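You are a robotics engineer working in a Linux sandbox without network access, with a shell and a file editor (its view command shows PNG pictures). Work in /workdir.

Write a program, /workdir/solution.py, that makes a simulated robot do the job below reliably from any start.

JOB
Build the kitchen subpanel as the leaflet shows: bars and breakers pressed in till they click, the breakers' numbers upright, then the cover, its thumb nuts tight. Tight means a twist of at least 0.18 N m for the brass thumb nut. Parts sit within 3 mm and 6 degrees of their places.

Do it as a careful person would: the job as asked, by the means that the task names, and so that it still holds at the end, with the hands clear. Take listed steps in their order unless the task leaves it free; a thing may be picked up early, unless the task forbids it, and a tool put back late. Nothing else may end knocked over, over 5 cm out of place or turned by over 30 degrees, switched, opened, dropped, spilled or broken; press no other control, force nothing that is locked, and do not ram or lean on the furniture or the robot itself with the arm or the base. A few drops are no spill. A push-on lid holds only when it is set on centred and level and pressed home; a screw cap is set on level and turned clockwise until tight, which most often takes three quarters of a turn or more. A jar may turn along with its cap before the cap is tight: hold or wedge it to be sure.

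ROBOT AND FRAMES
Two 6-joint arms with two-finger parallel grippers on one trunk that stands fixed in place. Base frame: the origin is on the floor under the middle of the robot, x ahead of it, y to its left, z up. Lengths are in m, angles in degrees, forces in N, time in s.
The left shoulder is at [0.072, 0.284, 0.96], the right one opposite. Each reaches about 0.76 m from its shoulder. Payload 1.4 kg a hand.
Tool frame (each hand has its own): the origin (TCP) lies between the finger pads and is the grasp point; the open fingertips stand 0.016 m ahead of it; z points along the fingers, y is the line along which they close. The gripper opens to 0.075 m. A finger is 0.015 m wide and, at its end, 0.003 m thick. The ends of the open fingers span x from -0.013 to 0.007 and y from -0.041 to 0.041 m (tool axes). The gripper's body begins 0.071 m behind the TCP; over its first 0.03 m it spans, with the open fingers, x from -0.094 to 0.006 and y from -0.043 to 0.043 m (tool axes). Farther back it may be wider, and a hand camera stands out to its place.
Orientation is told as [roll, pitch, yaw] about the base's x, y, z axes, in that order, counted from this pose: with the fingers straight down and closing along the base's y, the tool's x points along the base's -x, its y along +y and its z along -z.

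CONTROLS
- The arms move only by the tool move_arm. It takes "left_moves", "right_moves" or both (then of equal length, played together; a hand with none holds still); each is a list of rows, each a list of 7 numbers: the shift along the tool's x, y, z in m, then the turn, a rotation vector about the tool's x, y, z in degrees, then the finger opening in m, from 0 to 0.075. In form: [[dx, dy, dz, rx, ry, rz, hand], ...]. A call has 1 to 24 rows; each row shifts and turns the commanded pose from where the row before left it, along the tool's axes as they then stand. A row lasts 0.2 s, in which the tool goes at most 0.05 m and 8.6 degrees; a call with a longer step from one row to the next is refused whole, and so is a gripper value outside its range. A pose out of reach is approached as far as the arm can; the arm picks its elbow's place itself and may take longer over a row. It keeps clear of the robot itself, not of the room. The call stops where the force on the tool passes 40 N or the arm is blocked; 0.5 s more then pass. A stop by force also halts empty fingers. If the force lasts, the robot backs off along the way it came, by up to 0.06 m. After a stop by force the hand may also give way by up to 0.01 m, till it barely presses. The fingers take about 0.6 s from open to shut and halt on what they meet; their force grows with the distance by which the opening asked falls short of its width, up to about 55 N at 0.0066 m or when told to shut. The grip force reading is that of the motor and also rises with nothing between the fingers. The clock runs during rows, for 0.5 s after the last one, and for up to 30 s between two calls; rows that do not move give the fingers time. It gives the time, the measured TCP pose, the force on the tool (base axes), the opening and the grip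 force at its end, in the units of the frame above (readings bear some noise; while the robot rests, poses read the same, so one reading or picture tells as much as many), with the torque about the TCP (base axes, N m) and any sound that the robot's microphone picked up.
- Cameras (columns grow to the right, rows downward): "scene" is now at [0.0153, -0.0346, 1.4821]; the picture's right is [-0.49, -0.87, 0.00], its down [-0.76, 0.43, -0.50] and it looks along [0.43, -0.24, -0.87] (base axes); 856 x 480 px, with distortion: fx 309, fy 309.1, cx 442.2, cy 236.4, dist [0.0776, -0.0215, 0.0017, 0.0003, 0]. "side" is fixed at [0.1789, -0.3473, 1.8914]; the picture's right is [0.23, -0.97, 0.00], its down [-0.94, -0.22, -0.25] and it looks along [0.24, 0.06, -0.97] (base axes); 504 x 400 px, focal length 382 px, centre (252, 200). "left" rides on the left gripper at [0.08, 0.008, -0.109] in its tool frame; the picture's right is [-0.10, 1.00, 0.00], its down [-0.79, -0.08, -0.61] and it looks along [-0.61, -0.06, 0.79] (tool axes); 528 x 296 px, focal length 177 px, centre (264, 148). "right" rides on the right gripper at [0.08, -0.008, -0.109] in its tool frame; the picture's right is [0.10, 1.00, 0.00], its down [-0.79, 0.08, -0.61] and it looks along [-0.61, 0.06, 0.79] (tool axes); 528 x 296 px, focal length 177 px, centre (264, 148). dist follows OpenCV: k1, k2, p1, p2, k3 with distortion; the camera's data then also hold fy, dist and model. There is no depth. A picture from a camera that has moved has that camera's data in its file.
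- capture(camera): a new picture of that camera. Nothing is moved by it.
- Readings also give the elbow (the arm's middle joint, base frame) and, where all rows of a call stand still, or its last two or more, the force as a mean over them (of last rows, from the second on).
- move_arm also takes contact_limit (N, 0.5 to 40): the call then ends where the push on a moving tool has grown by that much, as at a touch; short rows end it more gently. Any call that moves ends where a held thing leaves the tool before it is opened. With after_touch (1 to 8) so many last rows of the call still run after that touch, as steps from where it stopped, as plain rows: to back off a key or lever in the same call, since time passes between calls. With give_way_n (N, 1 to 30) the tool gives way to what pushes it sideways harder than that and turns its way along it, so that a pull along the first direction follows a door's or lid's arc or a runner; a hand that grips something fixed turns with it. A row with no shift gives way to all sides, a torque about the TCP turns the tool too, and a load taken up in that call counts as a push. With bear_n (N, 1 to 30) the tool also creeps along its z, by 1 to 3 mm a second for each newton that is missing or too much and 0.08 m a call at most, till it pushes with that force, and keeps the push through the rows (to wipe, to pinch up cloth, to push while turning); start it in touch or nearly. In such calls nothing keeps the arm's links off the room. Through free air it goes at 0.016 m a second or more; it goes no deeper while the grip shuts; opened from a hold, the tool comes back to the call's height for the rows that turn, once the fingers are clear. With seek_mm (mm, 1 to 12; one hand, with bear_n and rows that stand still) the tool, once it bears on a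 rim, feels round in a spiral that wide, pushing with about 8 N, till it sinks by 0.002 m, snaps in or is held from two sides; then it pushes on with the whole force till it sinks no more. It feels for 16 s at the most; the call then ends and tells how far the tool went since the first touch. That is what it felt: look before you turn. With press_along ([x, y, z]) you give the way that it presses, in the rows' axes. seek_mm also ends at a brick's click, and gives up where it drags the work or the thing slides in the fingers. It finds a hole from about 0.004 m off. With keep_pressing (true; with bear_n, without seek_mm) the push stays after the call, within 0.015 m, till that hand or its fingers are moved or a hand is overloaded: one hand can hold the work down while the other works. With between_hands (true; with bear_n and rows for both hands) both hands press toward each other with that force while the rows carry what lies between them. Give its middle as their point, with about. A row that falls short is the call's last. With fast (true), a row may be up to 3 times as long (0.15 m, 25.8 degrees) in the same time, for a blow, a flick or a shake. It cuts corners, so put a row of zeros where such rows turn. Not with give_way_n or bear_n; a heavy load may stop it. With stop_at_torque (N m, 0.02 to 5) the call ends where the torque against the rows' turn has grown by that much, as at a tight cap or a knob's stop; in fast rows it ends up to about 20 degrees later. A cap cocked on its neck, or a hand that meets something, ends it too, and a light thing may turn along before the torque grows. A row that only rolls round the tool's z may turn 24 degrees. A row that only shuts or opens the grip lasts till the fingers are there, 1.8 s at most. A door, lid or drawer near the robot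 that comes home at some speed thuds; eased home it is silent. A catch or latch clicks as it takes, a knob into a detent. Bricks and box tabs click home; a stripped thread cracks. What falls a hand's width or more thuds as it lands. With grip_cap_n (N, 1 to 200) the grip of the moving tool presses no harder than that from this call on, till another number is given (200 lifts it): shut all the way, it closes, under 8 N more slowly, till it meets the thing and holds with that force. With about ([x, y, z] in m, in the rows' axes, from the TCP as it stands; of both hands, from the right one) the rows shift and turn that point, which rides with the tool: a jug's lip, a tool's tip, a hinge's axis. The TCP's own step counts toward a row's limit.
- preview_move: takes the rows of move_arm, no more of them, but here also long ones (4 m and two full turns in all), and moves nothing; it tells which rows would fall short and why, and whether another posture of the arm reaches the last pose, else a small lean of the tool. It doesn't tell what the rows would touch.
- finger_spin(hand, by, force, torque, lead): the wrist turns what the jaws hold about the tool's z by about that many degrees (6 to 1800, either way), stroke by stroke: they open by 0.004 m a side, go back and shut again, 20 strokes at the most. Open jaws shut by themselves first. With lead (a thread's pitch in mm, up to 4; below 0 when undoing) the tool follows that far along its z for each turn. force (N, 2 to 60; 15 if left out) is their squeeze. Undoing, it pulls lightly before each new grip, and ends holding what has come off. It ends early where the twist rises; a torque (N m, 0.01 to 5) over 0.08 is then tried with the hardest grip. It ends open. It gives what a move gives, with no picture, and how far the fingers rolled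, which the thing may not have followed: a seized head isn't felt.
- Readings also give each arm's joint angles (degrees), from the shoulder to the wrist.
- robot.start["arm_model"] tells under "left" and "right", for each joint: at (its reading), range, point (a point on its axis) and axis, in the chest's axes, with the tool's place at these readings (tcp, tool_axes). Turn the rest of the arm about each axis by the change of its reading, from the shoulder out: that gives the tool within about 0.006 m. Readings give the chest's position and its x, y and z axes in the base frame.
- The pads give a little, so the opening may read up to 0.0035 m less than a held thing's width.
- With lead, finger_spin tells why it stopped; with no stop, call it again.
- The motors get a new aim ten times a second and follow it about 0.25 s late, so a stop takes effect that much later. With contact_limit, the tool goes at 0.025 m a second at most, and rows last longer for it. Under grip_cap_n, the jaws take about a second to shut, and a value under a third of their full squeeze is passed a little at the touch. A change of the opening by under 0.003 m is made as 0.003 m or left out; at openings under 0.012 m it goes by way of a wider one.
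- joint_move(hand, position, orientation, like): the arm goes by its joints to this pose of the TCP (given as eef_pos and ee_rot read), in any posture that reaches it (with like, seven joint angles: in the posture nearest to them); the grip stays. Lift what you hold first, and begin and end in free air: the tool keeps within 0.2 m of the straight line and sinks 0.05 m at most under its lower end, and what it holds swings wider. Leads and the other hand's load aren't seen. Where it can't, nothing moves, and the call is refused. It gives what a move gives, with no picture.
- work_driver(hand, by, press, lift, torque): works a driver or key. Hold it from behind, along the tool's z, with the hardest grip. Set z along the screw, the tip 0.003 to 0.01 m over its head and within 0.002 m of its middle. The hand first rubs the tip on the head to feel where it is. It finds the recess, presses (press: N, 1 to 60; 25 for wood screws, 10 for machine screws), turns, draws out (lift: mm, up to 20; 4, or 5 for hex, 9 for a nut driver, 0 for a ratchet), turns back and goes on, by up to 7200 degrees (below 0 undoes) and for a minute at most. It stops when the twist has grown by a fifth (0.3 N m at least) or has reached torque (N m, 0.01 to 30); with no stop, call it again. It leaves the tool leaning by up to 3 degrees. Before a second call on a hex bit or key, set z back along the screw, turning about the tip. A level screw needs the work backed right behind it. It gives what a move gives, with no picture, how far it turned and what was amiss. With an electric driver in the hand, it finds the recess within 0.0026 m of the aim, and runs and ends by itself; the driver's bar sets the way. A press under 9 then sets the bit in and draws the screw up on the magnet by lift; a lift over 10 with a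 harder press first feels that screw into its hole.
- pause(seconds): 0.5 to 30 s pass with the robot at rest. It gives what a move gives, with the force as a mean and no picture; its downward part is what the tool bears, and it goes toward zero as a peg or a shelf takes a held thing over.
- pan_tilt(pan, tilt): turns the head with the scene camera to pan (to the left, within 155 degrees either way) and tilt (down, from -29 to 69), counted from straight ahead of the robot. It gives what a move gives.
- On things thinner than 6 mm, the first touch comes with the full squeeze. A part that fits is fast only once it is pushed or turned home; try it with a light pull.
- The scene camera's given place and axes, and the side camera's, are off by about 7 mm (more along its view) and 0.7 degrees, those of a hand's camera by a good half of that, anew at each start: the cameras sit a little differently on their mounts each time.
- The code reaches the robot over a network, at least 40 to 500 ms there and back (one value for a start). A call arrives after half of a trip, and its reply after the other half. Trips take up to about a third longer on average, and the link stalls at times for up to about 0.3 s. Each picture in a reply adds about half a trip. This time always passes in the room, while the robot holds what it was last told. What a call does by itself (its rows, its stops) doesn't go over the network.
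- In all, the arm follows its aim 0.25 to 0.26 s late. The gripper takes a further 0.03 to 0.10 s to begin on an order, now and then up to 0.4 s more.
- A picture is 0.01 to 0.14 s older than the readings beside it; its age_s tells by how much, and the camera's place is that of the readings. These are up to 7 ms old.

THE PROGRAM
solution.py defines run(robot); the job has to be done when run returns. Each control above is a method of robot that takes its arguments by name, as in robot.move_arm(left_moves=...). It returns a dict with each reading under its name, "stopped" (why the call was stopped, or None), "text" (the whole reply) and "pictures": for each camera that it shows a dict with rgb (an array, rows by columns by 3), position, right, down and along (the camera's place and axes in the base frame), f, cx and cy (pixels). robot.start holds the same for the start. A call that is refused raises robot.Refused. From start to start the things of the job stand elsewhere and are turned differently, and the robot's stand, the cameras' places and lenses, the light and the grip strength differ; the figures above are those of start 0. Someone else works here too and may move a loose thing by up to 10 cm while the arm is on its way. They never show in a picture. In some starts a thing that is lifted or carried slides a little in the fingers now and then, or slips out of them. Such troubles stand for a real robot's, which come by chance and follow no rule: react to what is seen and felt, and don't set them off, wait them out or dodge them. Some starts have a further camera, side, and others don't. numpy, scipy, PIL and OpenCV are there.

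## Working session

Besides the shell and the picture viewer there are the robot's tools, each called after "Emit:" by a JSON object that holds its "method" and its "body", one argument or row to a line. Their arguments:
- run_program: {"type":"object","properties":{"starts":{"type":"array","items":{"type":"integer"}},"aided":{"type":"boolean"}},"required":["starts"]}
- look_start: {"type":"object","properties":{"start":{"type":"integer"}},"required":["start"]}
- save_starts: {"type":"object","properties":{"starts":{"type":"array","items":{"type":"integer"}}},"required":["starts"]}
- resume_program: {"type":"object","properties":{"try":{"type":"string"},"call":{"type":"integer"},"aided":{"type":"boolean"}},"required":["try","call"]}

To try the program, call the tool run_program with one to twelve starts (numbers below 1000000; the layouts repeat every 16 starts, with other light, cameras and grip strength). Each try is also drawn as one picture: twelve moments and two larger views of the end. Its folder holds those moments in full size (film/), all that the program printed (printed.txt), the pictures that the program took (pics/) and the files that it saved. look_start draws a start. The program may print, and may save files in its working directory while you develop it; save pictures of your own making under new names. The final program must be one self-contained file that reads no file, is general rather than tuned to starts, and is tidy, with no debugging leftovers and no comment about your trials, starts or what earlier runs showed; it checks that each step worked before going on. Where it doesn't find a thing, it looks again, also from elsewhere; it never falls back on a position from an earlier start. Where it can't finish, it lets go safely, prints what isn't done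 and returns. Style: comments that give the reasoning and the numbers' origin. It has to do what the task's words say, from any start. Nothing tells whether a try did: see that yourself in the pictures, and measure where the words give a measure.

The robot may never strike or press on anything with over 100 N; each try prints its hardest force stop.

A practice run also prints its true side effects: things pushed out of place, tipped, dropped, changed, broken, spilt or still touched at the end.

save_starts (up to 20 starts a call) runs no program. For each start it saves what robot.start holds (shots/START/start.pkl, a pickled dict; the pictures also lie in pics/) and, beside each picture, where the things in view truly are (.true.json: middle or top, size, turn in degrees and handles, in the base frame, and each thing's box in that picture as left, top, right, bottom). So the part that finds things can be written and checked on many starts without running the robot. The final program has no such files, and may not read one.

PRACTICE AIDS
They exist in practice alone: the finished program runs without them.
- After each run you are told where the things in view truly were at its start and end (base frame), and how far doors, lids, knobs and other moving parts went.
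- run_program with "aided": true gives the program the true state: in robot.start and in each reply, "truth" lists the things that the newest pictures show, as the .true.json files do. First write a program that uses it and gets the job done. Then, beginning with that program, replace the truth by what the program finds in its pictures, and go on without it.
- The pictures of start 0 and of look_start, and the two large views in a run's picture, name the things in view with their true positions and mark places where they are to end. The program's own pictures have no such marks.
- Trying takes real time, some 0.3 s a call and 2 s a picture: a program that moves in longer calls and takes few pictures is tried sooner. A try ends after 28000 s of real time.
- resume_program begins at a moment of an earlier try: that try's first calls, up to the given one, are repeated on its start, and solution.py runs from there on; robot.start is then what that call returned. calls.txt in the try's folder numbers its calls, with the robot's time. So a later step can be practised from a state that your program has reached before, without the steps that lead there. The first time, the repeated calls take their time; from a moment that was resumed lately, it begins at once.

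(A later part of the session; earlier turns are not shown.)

```bash
cd /workdir; cat ev.py; python ev.py 041 | cut -c1-2600
```

```text
import sys,re,glob
# ev.py RUNPREFIX [a b]: compact stream of events
a,b=(int(sys.argv[2]),int(sys.argv[3])) if len(sys.argv)>3 else (0,99999)
for run in sorted(glob.glob('runs/%s*'%sys.argv[1])):
    out=[];L=[l.rstrip() for l in open(run+'/notes.txt')];downs=0
    for i,l in enumerate(L):
        w=l.split()
        if len(w)<3 or not w[0].isdigit():
            out.append(('',l[-80:]));continue
        if not a<=int(w[0])<=b: continue
        k=w[2];s=None
        if k=='plan': s='%s%s'%(w[3][:2].upper(),re.sub(r'\[.*\]','',' '.join(w[4:]).split(' ',1)[1] if w[3]!='cover' else ' '.join(w[4:])).replace('-',''))
        elif k=='press' and not (i+1<len(L) and ' press ' in L[i+1]): s='P%.0f%s'%(float(w[3]),'*' if 'snap' in l else '')
        elif k=='SETBACK': s='!'+' '.join(w[4 if w[3]=='cover' else 5:])[:32].replace('the ','')
        elif k=='NOT': s='NOTFAST'
        elif k=='NO': s='NOMOVE'
        elif k in('drag','replan','blocked','strayed','end','turned','cover'): s=k+(' '.join(w[3:5]) if k=='turned' else '')
        elif 'FAILED' in l: s='FAILED'
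        elif k=='watch' and 'slid' in l: s='s'
        elif k=='down': s='d'
        if s: out.append((w[0],s))
    t=[];prev=None;c=0
    for n,s in out+[('',None)]:
        if s==prev: c+=1;continue
        if prev: t.append(('' if len(prev)<3 or prev[0]=='P' else pn+':')+prev+('x%d'%c if c>1 else ''))
        prev,pn,c=s,n,1
    print(run[5:],' '.join(t),'\n')
041_start32 45:GRSrz20/70Erx60/36U d 62:GRErx60/36U P21* 112:NEUry40/40Urx0/0U d 130:GRSrz50/50S d 148:NEUrx0/0U P24* 186:drag 200:NESrz20/20Srz30/60Erx40/50Urx0/0U d 219:NESrz30/60Erx40/50Urx0/0U d 238:drag 249:NEErx40/50Urx0/0U d 265:NEUrx0/0U P24* 304:GRSrx10/10Srx50/40Ury20/20U d 321:GRSrx50/40Ury20/20U d 340:GRUry20/20U d P13* 375:REUry0/0Ury30/30U d 392:REUry30/30U d P13* 428:REUrx0/0Ury20/20U d 445:REUry20/20U d P22* 479:RESrx0/0Srx50/40Ury20/20U d 499:drag 510:RESrx50/40Ury20/20U d 527:REUry20/20U d P23* 579:BLUry20/20U d P18* 616:BLUry20/20U d P14* 663:dragx2 689:BLSrz50/50Srx50/40Ury20/20U d 707:BLSrx50/40Ury20/20U d 726:BLUry20/20U d P14* 757:WHSrx50/40Ury20/20U d 774:WHUry20/20U dx2 P22* 842:drag 853:WHSrx50/40Ury20/20U d 871:WHUry20/20U dx2 P14* 929:COUrx45/45Urx0/0U 940:!no clear way for arm d 951:COUlx10/10Urx0/0U d 969:COUrx0/0U d 1020:coverx2 1023:THUry40/40U d 1224:turned2180 True 1227:THUry30/30U d :    self.send([[0] * 6 + [self.opening]], **options) :    ~~~~~~~~~^^^^^^^^^^^^^^^^^^^^^^^^^^^^^^^^^^^^^^^ :  File "/workdir/src/arm.py", line 126, in send :**{self.hand + "_moves": np.array(moves[k:k + 24], float).tolist()}, **options)) :^^^^^^^^^^^^^^^^^^^^^^^^^^^^^^^^^^^^^^^^^^^^^^^^^^^^^^^^^^^^^^^^^^^^^^^^^^^^^^^^ :  File "/workdir/src/tap.py", line 11, in call :    if time.time()-s.t0>s.limit: raise TimeoutError('wall limit') :                                 ^^^^^^^^^^^^^^^^^^^^^^^^^^^^^^^^ :TimeoutError: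 wall limit 

041_start33 38:drag 49:GRSrz40/50Erx60/36U d 68:GRErx60/36U s 79:!grasp doesn't suit place sx2 d 92:GRErx60/36U 103:!stopped in row 4 (right hand): t 111:GRErx60/30Urx20/28U d 129:GRUrx20/28U P8* 162:NESlz40/50Elx50/40Ulx10/11U d 180:NEElx50/40Ulx10/11U d 198:NEUlx10/11U sx5 P24* 243:NESly40/40Sry50/40Urx10/10U d 262:NESry50/40Urx10/10U d 287:NEUrx10/10U 290:replan 290:NESrz0/0Sry50/40Urx10/10U d 308:NESry50/40Urx10/10U d 328:NEUrx10/10U P14* 391:GRSrz60/60Srx60/30Uly30/30U d 411:GRSrx60/30Uly30/30Ux4 d 456:GRUly30/30U d P14* 498:RESrznan/0Srx40/50Uly20/20U d 516:RESrx40/50Uly20/20U d 534:REUly20/20U d P11* 570:RESrznan/0Srx50/40Ury30/30U d 588:RESrx50/40Ury30/30U d 605:REUry30/30U d P13* 657:RESrz10/10Srx50/40Ury30/30U d 674:RESrx50/40Ury30/30U d 690:REUry30/30U d P16* 741:BLUry10/10Uly30/30U d 764:BLUly30/30U d P19* 815:BLSrx50/40Ury30/30U d 835:BLUry30/30U d P20* 875:BLSrz50/50Srx50/40Ury20/20U d 895:BLSrx50/40Ury20/20U d 912:BLUry20/20U d P13* 950:WHSrx50/40Ury0/0Uly30/30U d 968:WHUry0/0Uly30/30U d 985:WHUly30/30U d P21* 1043:WHSrz10/10Srx50/40Ury20/20U d 1066:WHSrx50/40Ury20/20U d 1084:WHUry20/20U d P21* 1140:COUlx30/30U d 1173:coverx2 1176:THUly35/35U d 1316:turned2180 True 1319:THUry30/30U d 1445:turned2175 True 1448:THUly0/0U d 1560:turned2190 True 1563:THUry30/30U d :    self.send([[0] * 6 + [self.opening]], **options) :    ~~~~~~~~~^^^^^^^^^^^^^^^^^^^^^^^^^^^^^^^^^^^^^^^ :  File "/workdir/src/arm.py", line 126, in send :**{self.hand + "_moves": np.array(moves[k:k + 24], float).tolist()}, **options)) :^^^^^^^^^^^^^^^^^^^^^^^^^^^^^^^^^^^^^^^^^^^^^^^^^^^^^^^^^^^^^^^^^^^^^^^^^^^^^^^^ :  File "/workdir/src/tap.py", line 11, in call :    if time.time()-s.t0>s.limit: raise TimeoutError('wall limit') :                                 ^^^^^^^^^^^^^^^^^^^^^^^^^^^^^^^^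 :TimeoutError: wall limit 

041_start34 38:GRUrx20/25U P14* 79:NEUlx10/10U P14* 138:NEUlx20/20Urx10/10U d 155:NEUrx10/10U P24* 194:GRSrz0/0Srx30/60Uly30/30U d 211:GRSrx30/60Uly30/30U d 229:GRUly30/30U d P14* 267:RESlx50/40Uly20/20U d 284:REUly20/20U d P29* 323:RESrz50/50Srx30/60Ury30/30U d 343:RESrx30/60Ury30/30U d 361:REUry30/30U d P13* 394:drag 405:RESrz50/40Ery50/40Ury30/30U d 422:REEry50/40Ury30/30U d 439:REUry30/30U d P19* 493:BLSrx30/60Uly20/20U d 511:BLUly20/20U d P19* 553:BLSrx50/40Ury20/20U d 571:BLUry20/20U 581:!stopped in row 4 (right hand): t 589:BLUry20/20U d P19* 630:BLSrz10/10Srx50/40Ury20/20U d 648:BLSrx50/40Ury20/20U d 666:BLUry20/20U dx2 P22* 711:WHSlx50/40Uly30/30U 722:WHSrx30/60Uly30/30U d 741:WHUly30/30U d P20* 799:WHSrx50/40Ury20/20U d 817:WHUry20/20U 825:!stopped in row 2 (right hand): t 833:WHUry20/20U d P13* 885:COUlx25/25U d 934:coverx2 937:THUly30/30U dx2 1087:turned2185 True 1090:THUry35/35U d 1210:turned2190 True 1213:THUly0/0U sx4 d 1323:turned2185 True 1326:THUry0/0U d 1436:turned2190 True 1441:end 

041_start36 38:dragx2 61:GRSrz20/70Erx70/23U d 80:GRErx70/23U P13* 127:NEUrx20/20U P32 165:NOTFAST P32 185:NOTFAST P32 201:NOTFAST 201:NEUrx10/11U P14* 235:NESrz30/60Erx50/40Urx0/0U d 254:NEErx50/40Urx0/0U d 273:NEUrx0/0U P24* 314:GRSrz50/50Srx50/40Ury30/30U d 331:GRSrx50/40Ury30/30U d 352:GRUry30/30U d P14* 393:RESrx50/40Uly30/30U d 414:REUly30/30U 426:!stopped in row 7 (left hand): th 434:RESrx0/0Srx40/50Uly30/30U d 456:RESrx40/50Uly30/30U d 476:REUly30/30U d P20* 514:RESrx50/40Ury20/20U d 532:REUry20/20U 547:!grasp doesn't suit place d 559:REUry20/20U 568:!stopped in row 5 (right hand): t 576:RESrxnan/0Srx50/40Ury20/20U 585:RESrx22/50Ury20/20U d 604:REUry20/20U d P22* 640:RESrz10/10Srx50/40Ury20/20U 643:replan 643:RESrz10/10Srx50/40Ury20/20U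 d 661:RESrx50/40Ury20/20U d 681:REUry20/20U d P30* 735:BLUry30/30Uly30/30U d 754:BLUly30/30U 764:!stopped in row 4 (left hand): th 772:BLUly30/30U d P19* 812:BLSrx0/0Srx50/40Ury20/20U d 833:BLSrx50/40Ury20/20U d 852:BLUry20/20U d P14* 893:drag 905:BLSrx50/40Ury20/20U d 923:BLUry20/20U dx2 P23* 971:WHSrx0/0Srx50/40Ury30/30U d 989:WHSrx50/40Ury30/30U d 1008:WHUry30/30U d P9* 1057:WHSrz10/10Srx50/40Ury20/20U d 1075:WHSrx50/40Ury20/20U d 1092:WHUry20/20U d P23* 1150:COUlx20/20Urx40/40Urx25/25U d 1169:COUrx40/40Urx20/20Ux2 d 1200:COUrx20/20U sx6 d sx6 d sx6 d sx6 d s 1343:!it doesn't find its studs s d 1356:COUrx25/25U d 1406:coverx2 1409:THUly35/35U dx3 s d 1561:!no nut between fingers 1565:!stopped in row 3 (right hand): tx2 1573:!stopped in row 4 (right hand): tx2 1581:!stopped in row 3 (right hand): t 1583:!stopped in row 4 (right hand): t 1585:!stopped in row 2 (right hand): t 1589:!stopped in row 5 (right hand): t 1591:!stopped in row 4 (right hand): tx11 1615:!stopped in row 3 (right hand): tx2 1619:!stopped in row 4 (right hand): t 1621:!stopped in row 3 (right hand): t 1623:!stopped in row 4 (right hand): t 1625:!stopped in row 3 (right hand): t 1627:!stopped in row 4 (right hand): t 1629:!stopped in row 3 (right hand): t 1631:!stopped in row 4 (right hand): t 1631:FAILED 1631:THUly40/40Ury35/35U 1633:!stopped in row 5 (right hand): t 1635:THUly40/40Ury35/35U 1639:replan 1639:THUry35/35U :^^^^^^^^^^^^^^^^^^^^^^^^^^^^^^^^^^^^^^^^^^^^^^^^^^^^^^^^^^^^^^^^^^^^^^^^^^^^^^^^ :  File "/workdir/src/arm.py", line 126, in send :**{self.hand + "_moves": np.array(moves[k:k + 24], float).tolist()}, **options)) :^^^^^^^^^^^^^^^^^^^^^^^^^^^^^^^^^^^^^^^^^^^^^^^^^^^^^^^^^^^^^^^^^^^^^^^^^^^^^^^^ :  File "/workdir/src/tap.py", line 11, in call :    if time.time()-s.t0>s.limit: raise TimeoutError('wall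 limit') :                   

041_start37 38:GRUrx20/28U P17* 96:NEUlx10/10U P24* 146:NESly40/40Sry50/40Urx10/10U d 162:NESry50/40Urx10/10U d 182:NEUrx10/10U P14* 228:GRSrx50/40Uly30/30U d 248:GRUly30/30U d P22* 287:REUry30/30Uly20/20U d 306:REUly20/20U d P14* 343:RESrx50/40Ury30/30U d 361:REUry30/30U d P18* 396:drag 408:WHSrz50/50S d 427:BLSrz50/50S d 446:BLSrx20/20S d 465:drag 475:!stopped in row 9 (right hand): t 477:drag 479:!stopped in row 2 (right hand): t 481:drag 493:!stopped in row 9 (right hand): t 495:dragx2 519:RESrx50/40Ury30/30U d 537:REUry30/30U d P19 590:NOTFAST P23* 604:BLSlx50/40Uly20/20U 609:replan 609:BLSrx30/60Uly20/20U 615:replan 615:BLSlx80/10Uly20/20U 627:BLSrx30/60Uly20/20U d 648:BLUly20/20U d P22* 685:BLSrx50/40Ury30/30U d 705:BLUry30/30U d P15* 740:BLSrx0/0Srx50/40Ury20/20U 743:replan 743:BLSrz0/0Srx50/40Ury20/20U 746:replan 746:BLSrz50/50Srx50/40Ury20/20U d 765:BLSrx50/40Ury20/20U d 784:BLUry20/20U d P13* 830:WHSrx50/40Uly30/30U d 849:WHUly30/30U d P11* 897:WHSrz50/50Srx50/40Ury30/30U d 916:WHSrx50/40Ury30/30U d 933:WHUry30/30U d P22* 978:COUlx25/25U d 1028:coverx2 1031:THUly35/35U sx5 d 1089:!left hand out of reach, approach 1171:turned1965 True 1174:THUry35/35U d 1284:turned2180 True 1287:THUly0/0U d 1314:!no nut between fingersx8 1365:!stopped in row 2 (left hand): th 1372:!no nut between fingersx10 1442:!stopped in row 1 (left hand): th 1449:!no nut between fingersx9 1505:FAILED 1505:THUly0/0Ury0/0U 1508:replan 1508:THUry5/5U sx6 d 1623:turned2185 True :^^^^^^^^^^^^^^^^^^^^^^^^^^^^^^^^^^^^^^^^^^^^^^^^^^^^^^^^^^^^^^^^^^^^^^^^^^^^^^^^ :  File "/workdir/src/arm.py", line 126, in send :**{self.hand + "_moves": np.array(moves[k:k + 24], float).tolist()}, **options)) :^^^^^^^^^^^^^^^^^^^^^^^^^^^^^^^^^^^^^^^^^^^^^^^^^^^^^^^^^^^^^^^^^^^^^^^^^^^^^^^^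 :  File "/workdir/src/tap.py", line 11, in call :    if time.time()-s.t0>s.limit: raise TimeoutError('wall limit') :                                 ^^^^^^^^^^^^^^^^^^^^^^^^^^^^^^^^ :TimeoutError: wall limit 

041_start38 40:drag 50:GRUry10/10U 60:!stopped in row 1 (right hand): t 68:GRUry20/20U d 85:drag 97:GRSrz50/40Elx70/23U s d 118:GRElx70/25U P8* 159:NEUlx10/10U P14* 209:NESlz30/60Elx40/50Urx10/11U d 228:NEElx40/50Urx10/11U d 246:!left hand out of reach, approach 248:NEUrx10/11U P24* 298:GRUry0/0Uly30/30U d 314:GRUly30/30U dx3 P21* 379:REUry0/0Uly20/20U d 396:REUly20/20U d P23* 433:RESrx30/60Uly30/30U d 454:REUly30/30U d P19* 506:dragx2 531:RESrx50/40Ury30/30U d 547:REUry30/30U d P18* 594:BLUry30/30Uly20/20U d 612:BLUly20/20U 622:!stopped in row 7 (left hand): th 667:NOMOVE 720:BLSrz10/10Slx50/40Uly20/20U d 737:BLSlx50/40Uly20/20U d 758:BLUly20/20U d 788:BLUlx20/20Uly20/20U s d 805:BLUly20/20U 815:!fingers missed 817:BLUly20/20U 829:!fingers missed 831:BLUly20/20U 843:!fingers missed 845:BLUly20/20U 858:!fingers missed 860:BLUly20/20U 872:!stopped in row 3 (left hand): th 880:BLUly20/20U d P29 933:NOTFAST P29 949:NOTFAST P29 965:NOTFAST 965:BLUlx42/40Uly20/20U d 985:BLUly20/20U 994:BLSrx30/60Uly20/20U 1006:!fingers missed 1008:BLSrz10/10Slx50/40Uly20/20U 1017:BLSrx30/60Uly20/20U 1029:!fingers missed 1031:BLSrx30/60Uly20/20U 1040:BLSrz10/10Slx50/40Uly20/20U 1049:BLSlz10/10Slx50/40Uly20/20U 1061:BLSrx0/0Srx50/40Uly20/20U 1071:BLSrz10/10Slx50/40Uly20/20U 1080:BLSrx0/0Srx50/40Uly20/20U 1083:replan 1083:BLSlz0/0Slx50/40Uly20/20U 1095:BLSrx0/0Srx50/40Uly20/20U 1105:BLSrx30/60Uly20/20U 1114:FAILED 1114:BLSrx0/0Srx50/40Ury30/30U 1117:replan 1117:BLSlz20/70Ery50/40U 1129:BLSrz10/10Srx50/40Ury30/30U 1139:BLSlz20/70Ery50/40U 1151:BLSlz10/10Srx50/40Ury30/30U 1162:BLSrz10/10Srx50/40Ury30/30U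 1172:BLSrx0/0Srx50/40Ury30/30Ux2 1184:replan 1184:BLSlz10/10Srx50/40Ury30/30U 1196:BLSrxnan/0Srx50/40Ury30/30U 1206:BLSrz7/30Srx50/40Ury30/30U d 1224:BLSrx50/40Ury30/30U d 1245:BLUry30/30U d P16* 1286:dragx2 1310:BLSrz50/50Srx50/40Ury20/20U d 1330:BLSrx50/40Ury20/20U d 1348:BLUry20/20U d P22* 1396:WHSrz10/10Srx50/40Uly20/20U d 1413:WHSrx50/40Uly20/20U d 1434:WHUly20/20U 1440:replan 1440:WHSlx50/40Uly20/20U s d 1458:WHUly20/20U d P19* 1507:WHSrz50/50Srx50/40Ury30/30U 1511:replan 1511:WHSrx0/0Srx50/40Ury30/30U d 1530:WHSrx50/40Ury30/30U d 1550:WHUry30/30U d P21* 1594:end 

041_start39 43:dragx3 78:GRSlz70/20Elx60/36U 82:replan 82:GRSlz30/60Elx60/36U 85:replan 85:GRSlz70/20Elx60/36U 88:replan 88:GRSlz70/20Elx60/36U s d 107:GRElx60/36U 110:replan 110:GRElx70/25U 138:NOTFAST 138:GRUlx54/50Ulx20/25U d 157:GRUlx20/25U P21 215:NOTFASTx2 218:NOMOVEx2 322:FAILED 322:NESly50/40Ulx0/0U d 341:NEUlx0/0U P14* 374:NESrz30/60Erx50/40Ulx10/11U d 396:NEErx50/40Ulx10/11U d 415:NEUlx10/11U P14* 469:GRUry30/30Uly20/20U d 491:GRUly20/20U d P22* 529:REUry0/0Uly20/20U d 548:REUly20/20U d P22* 589:REUry10/10Uly30/30U d 610:REUly30/30U d P16* 662:dragx2 676:RESrz0/0Srx40/50Uly30/30U d 693:RESrx40/50Uly30/30U d 710:REUly30/30U d P19* 750:BLSrx30/60Uly20/20U d 771:BLUly20/20U dx2 P14* 829:BLSrznan/0Srx40/50Uly30/30U d 846:BLSrx40/50Uly30/30U d 863:BLUly30/30U d P18* 906:BLSrz50/50Srx50/40Ury30/30U d 924:BLSrx50/40Ury30/30U d 941:BLUry30/30U d P8* 974:WHSrz50/50Srx40/50Uly20/20U d 992:WHSrx40/50Uly20/20U d 1011:WHUly20/20U d P13* 1060:drag 1074:WHSrz50/50Srx50/40Ury40/40U d 1090:WHSrx50/40Ury40/40U d 1107:WHUry30/30U 1118:!grasp doesn't suit place d 1130:WHUry40/40U d s d P18 1207:NOTFAST P15 1224:NOTFAST P16 1242:NOTFAST 1242:WHUlx30/30Ury40/40U d 1261:WHUry40/40U 1275:!fingers missed 1277:WHUry40/40U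 1288:!fingers missed 1290:WHUry40/40U 1301:!fingers missed 1303:WHUry40/40U 1315:!fingers missed 1317:WHUry40/40U 1328:!fingers missed 1330:WHUry40/40U 1342:!fingers missed 1344:WHUry40/40U 1355:!fingers missed 1357:WHUry40/40U 1369:!fingers missed 1371:WHUry40/40U 1383:!fingers missed 1385:WHUry40/40U 1396:!fingers missed 1398:WHUry30/30U 1409:!fingers missed 1411:WHUry40/40U 1422:!fingers missed 1424:WHUry40/40U 1438:!fingers missed 1440:WHUry30/30U 1451:!grasp doesn't suit place d 1463:WHUry40/40U dx2 s P18* 1535:end 

041_start42 45:drag 57:GRUrx10/19U P13* 97:NEUrx10/11U P24* 134:NESry50/40Urx10/10U d 153:NEUrx10/10U P24* 195:GRUrx50/50Ury30/30U d 215:GRUry30/30U d P22* 257:RESrz10/10Srx40/50Uly30/30U d 273:RESrx40/50Uly30/30U 281:!no clear way for arm d 292:RESrx50/40Uly30/30U d 312:REUly30/30U d P16* 352:dragx14 539:RESrz50/50Srx50/40Ury20/20U d 557:RESrx50/40Ury20/20U d 574:REUry20/20U dx3 P22* 654:dragx3 711:NOMOVEx2 749:RESrz50/50Srx50/40Ury20/20U d 769:RESrx50/40Ury20/20U d 787:REUry20/20U d P13* 829:BLSrxnan/0Srx50/40Ury30/30U d 846:BLSrx50/40Ury30/30U d 864:BLUry30/30U d P19 914:NOTFAST P18 932:NOTFAST P18 947:NOTFAST 947:BLUrx31/30Ury30/30U d 966:BLUry30/30U 978:!grasp doesn't suit place d 990:BLUry30/30U 1002:!grasp doesn't suit place d 1014:BLSrx50/40Ury30/30U d 1035:BLUry30/30U d P12* 1084:BLUry20/20U d P30 1127:NOTFAST P30 1147:NOTFAST P30 1162:NOTFAST 1162:BLUrx30/30Ury20/20U d 1179:BLUry20/20U d P22* 1222:BLSrz10/10Srx50/40Ury20/20U d 1240:BLSrx50/40Ury20/20U d 1257:BLUry20/20U d P22* 1293:WHSrx50/40Ury30/30U d 1311:WHUry30/30U d P20* 1358:WHSrz10/10Srx50/40Ury20/20U d 1374:WHSrx50/40Ury20/20U d 1391:WHUry20/20U d P14* 1444:COUlx25/25Urx50/50Urx10/10U d 1463:COUrx50/50Urx10/10U d 1484:COUrx10/10U dx2 1565:coverx2 1568:THUly40/40U d :^^^^^^^^^^^^^^^^^^^^^^^^^^^^^^^^^^^^^^^^^^^^^^^^^^^^^^^^^^^^^^^^^^^^^^^^^^^^^^^^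 :  File "/workdir/src/arm.py", line 126, in send :**{self.hand + "_moves": np.array(moves[k:k + 24], float).tolist()}, **options)) :^^^^^^^^^^^^^^^^^^^^^^^^^^^^^^^^^^^^^^^^^^^^^^^^^^^^^^^^^^^^^^^^^^^^^^^^^^^^^^^^ :  File "/workdir/src/tap.py", line 11, in call :    if time.time()-s.t0>s.limit: raise TimeoutError('wall limit') :                                 ^^^^^^^^^^^^^^^^^^^^^^^^^^^^^^^^ :TimeoutError: wall limit 

041_start43 34:GRUry30/30U d 52:dragx2 85:NOMOVE 101:BLUry30/30U d 119:dragx9 233:GRSrz30/60Elx60/36U d 251:GRElx60/36U 287:NOMOVE P15 317:NOTFAST 317:NOMOVE 334:FAILED 334:NESlz30/60Elx50/40Ulx10/10U d 352:NEElx50/40Ulx10/10U d 370:NEUlx10/10U P14* 416:NESlz60/30Elx50/40Urx10/11U d 435:NEElx50/40Urx10/11U d 453:NEUrx10/11U sx3 P32 497:NOTFAST P31 512:NOTFAST P32 527:NOTFAST 527:NEUrx10/11U P14* 573:GRUry20/20Uly30/30U 582:GRUrx10/10Uly30/30U d 603:GRUly30/30U 613:!stopped in row 7 (left hand): th 672:NOMOVEx3 825:FAILED 826:end 

041_start44 36:GRSlz20/70Elx60/36U d 57:GRElx60/34U 97:NOTFAST 97:GRUlx27/25U P18* 150:NEUlx10/10U P14* 194:NESlz30/60Erx50/40Urx10/10U 204:!stopped in row 4 (left hand): th 212:NESlz30/60Erx50/40Urx10/10U d 228:NEErx50/40Urx10/10U d 247:NEUrx10/10U P14* 283:GRSrz50/50Srx50/40Uly30/30U d 301:GRSrx50/40Uly30/30U d 318:GRUly30/30U d P16* 364:REUry0/0Uly20/20U d 385:REUly20/20U d P22* 424:RESrz0/0Srx50/40Ury30/30U d 443:RESrx50/40Ury30/30U d 462:REUry30/30U d P14* 507:RESrz10/10Srx50/40Ury30/30U d 525:RESrx50/40Ury30/30U d 544:REUry30/30U d P17 591:NOTFAST P18 607:NOTFAST P20* 622:BLUry0/0Uly20/20U d 639:BLUly20/20U d P13* 685:BLSrx50/40Ury30/30U d 704:BLUry30/30U d P16* 742:BLSrz0/0Srx50/40Ury20/20U d 760:BLSrx50/40Ury20/20U d 777:BLUry20/20U d P13* 815:WHSrx50/40Uly30/30U d 834:WHUly30/30U d P18* 886:WHSrznan/0Srx50/40Ury30/30U 900:!stopped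 in row 7 (right hand): t 908:WHSrz10/10Srx50/40Ury30/30U d 926:WHSrx50/40Ury30/30U d 943:WHUry30/30U dx2 P26* 1003:COUlx25/25U dx2 1083:coverx2 1086:THUly35/35U sx6 d s 1220:turned2180 True 1223:THUry35/35U d 1345:turned2180 True 1348:THUly0/0U d 1440:turned2175 True 1443:THUry0/0U d 1554:turned2175 True 1559:end 

041_start45 42:drag 53:GRUlx20/23U 58:replan 58:GRUlx20/23U P16* 101:NEUly40/40Ulx10/10U d 119:NEUlx10/10U P14* 151:NESrz30/60Erx50/40Ulx10/10U d 170:NEErx50/40Ulx10/10U d 188:NEUlx10/10U P14* 236:GRSrz10/10Srx30/60Uly20/20U d 261:GRSrx30/60Uly20/20U d 283:GRUly20/20U d P22* 321:RESrx0/0Srx30/60Uly20/20U 333:!fingers missed 335:RESrz10/10Srx30/60Uly20/20U d 353:RESrx30/60Uly20/20U d 370:REUly20/20U d P14* 417:RESrz0/0Srx50/40Uly20/20U d 437:RESrx50/40Uly20/20U d 459:REUly20/20U d P22* 514:RESrz0/0Srx50/40Uly20/20U d 534:RESrx50/40Uly20/20U 547:!stopped in row 6 (right hand): t 555:RESrz10/10Srx30/60Uly20/20U 564:!fingers missed 566:RESrz50/40Ery40/50Uly20/20U 569:replan 569:RESrz50/40Ery40/50Uly20/20U d 589:REEry40/50Uly20/20U d 609:REUly20/20U d P16* 651:BLSrx30/60Uly20/20U d 671:BLUly20/20U 682:!stopped in row 2 (left hand): th 683:!stopped in row 1 (left hand): th 691:BLSrx30/60Uly20/20U d 715:BLUly20/20U d 748:NOTFAST 748:BLUlx31/30Uly20/20U d 764:BLUly20/20U d P14* 801:BLSrx50/40Uly30/30U 812:!stopped in row 8 (right hand): t 820:BLSrz50/50Srx30/60Uly30/30U d 837:BLSrx30/60Uly30/30U d 854:BLUly30/30U d P15* 894:drag 906:BLSrz0/0Srx50/40Ury30/30U d 932:BLSrx50/40Ury30/30U d 949:BLUry30/30U 961:!stopped in row 7 (right hand): t 971:BLEly48/45Uly30/30U d 991:BLUly30/30U d P14* 1033:WHSrxnan/0Srx30/60Uly20/20U d 1051:WHSrx30/60Uly20/20U s d 1068:WHUly20/20U d P30* 1125:drag 1138:WHSrz10/10Srx40/50Ury30/30U 1141:replan 1141:WHSrz10/10Srx50/40Ury30/30U d 1157:WHSrx50/40Ury30/30U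 d 1176:WHUry30/30U d P18* 1244:COUlx10/10U d 1296:coverx2 1299:THUly25/25U d 1400:turned2185 True 1403:THUry40/40U d 1572:turned2190 True 1575:THUly0/0U dx2 :    self.send([[0] * 6 + [self.opening]], **options) :    ~~~~~~~~~^^^^^^^^^^^^^^^^^^^^^^^^^^^^^^^^^^^^^^^ :  File "/workdir/src/arm.py", line 126, in send :**{self.hand + "_moves": np.array(moves[k:k + 24], float).tolist()}, **options)) :^^^^^^^^^^^^^^^^^^^^^^^^^^^^^^^^^^^^^^^^^^^^^^^^^^^^^^^^^^^^^^^^^^^^^^^^^^^^^^^^ :  File "/workdir/src/tap.py", line 11, in call :    if time.time()-s.t0>s.limit: raise TimeoutError('wall limit') :                                 ^^^^^^^^^^^^^^^^^^^^^^^^^^^^^^^^ :TimeoutError: wall limit 

041_start47 36:GRSlz20/70Elx60/36U d 56:GRElx60/36U P13* 95:NEUlx10/10U P14* 130:NEUry40/40Urx10/11U d 149:NEUrx10/10U P14* 189:dragx2 213:GRSrz50/50Slx30/60Uly30/30U d 233:GRSlx30/60Uly30/30U d 253:GRUly30/30U d P15* 295:RESlx50/40Uly20/20U d 314:REUly20/20U d P22* 352:RESrz10/10Srx30/60Ury30/30U d 372:RESrx30/60Ury30/30U d 390:REUry30/30U d P17* 438:dragx2 453:RESrz50/40Ery50/40Ury30/30U d 476:REEry50/40Ury30/30U d 494:REUry30/30U d P14* 545:BLSrx50/40Uly20/20U d 564:BLUly20/20U d P16* 613:BLSrz0/0Srx50/40Ury30/30U d 631:BLSrx50/40Ury30/30U d 650:BLUry30/30U d P14* 688:dragx3 715:BLSrz10/10Srx50/40Ury20/20U d 733:BLSrx50/40Ury20/20U d 750:BLUry20/20U d P20* 788:WHSrx50/40Uly30/30U d 805:WHUly30/30U dx3 892:!breaker doesn't find its pla d 902:WHUly30/30U d P18* 952:WHSrz50/50Srx50/40Ury30/30U d 970:WHSrx50/40Ury30/30U d 988:WHUry30/30U d P11* 1028:COUlx50/50Urx25/25U d 1053:COUrx25/25U d 1104:coverx2 1107:THUly30/30U d 1229:turned2175 True 1232:THUry35/35U dx2 1396:turned2180 True 1399:THUly0/0U dx4 1526:!it doesn't find its studs d 1537:THUlynan/0U dx4 :    self.send([[0] * 6 + [self.opening]],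 **options) :    ~~~~~~~~~^^^^^^^^^^^^^^^^^^^^^^^^^^^^^^^^^^^^^^^ :  File "/workdir/src/arm.py", line 126, in send :**{self.hand + "_moves": np.array(moves[k:k + 24], float).tolist()}, **options)) :^^^^^^^^^^^^^^^^^^^^^^^^^^^^^^^^^^^^^^^^^^^^^^^^^^^^^^^^^^^^^^^^^^^^^^^^^^^^^^^^ :  File "/workdir/src/tap.py", line 11, in call :    if time.time()-s.t0>s.limit: raise TimeoutError('wall limit') :                                 ^^^^^^^^^^^^^^^^^^^^^^^^^^^^^^^^ :TimeoutError: wall limit 
```

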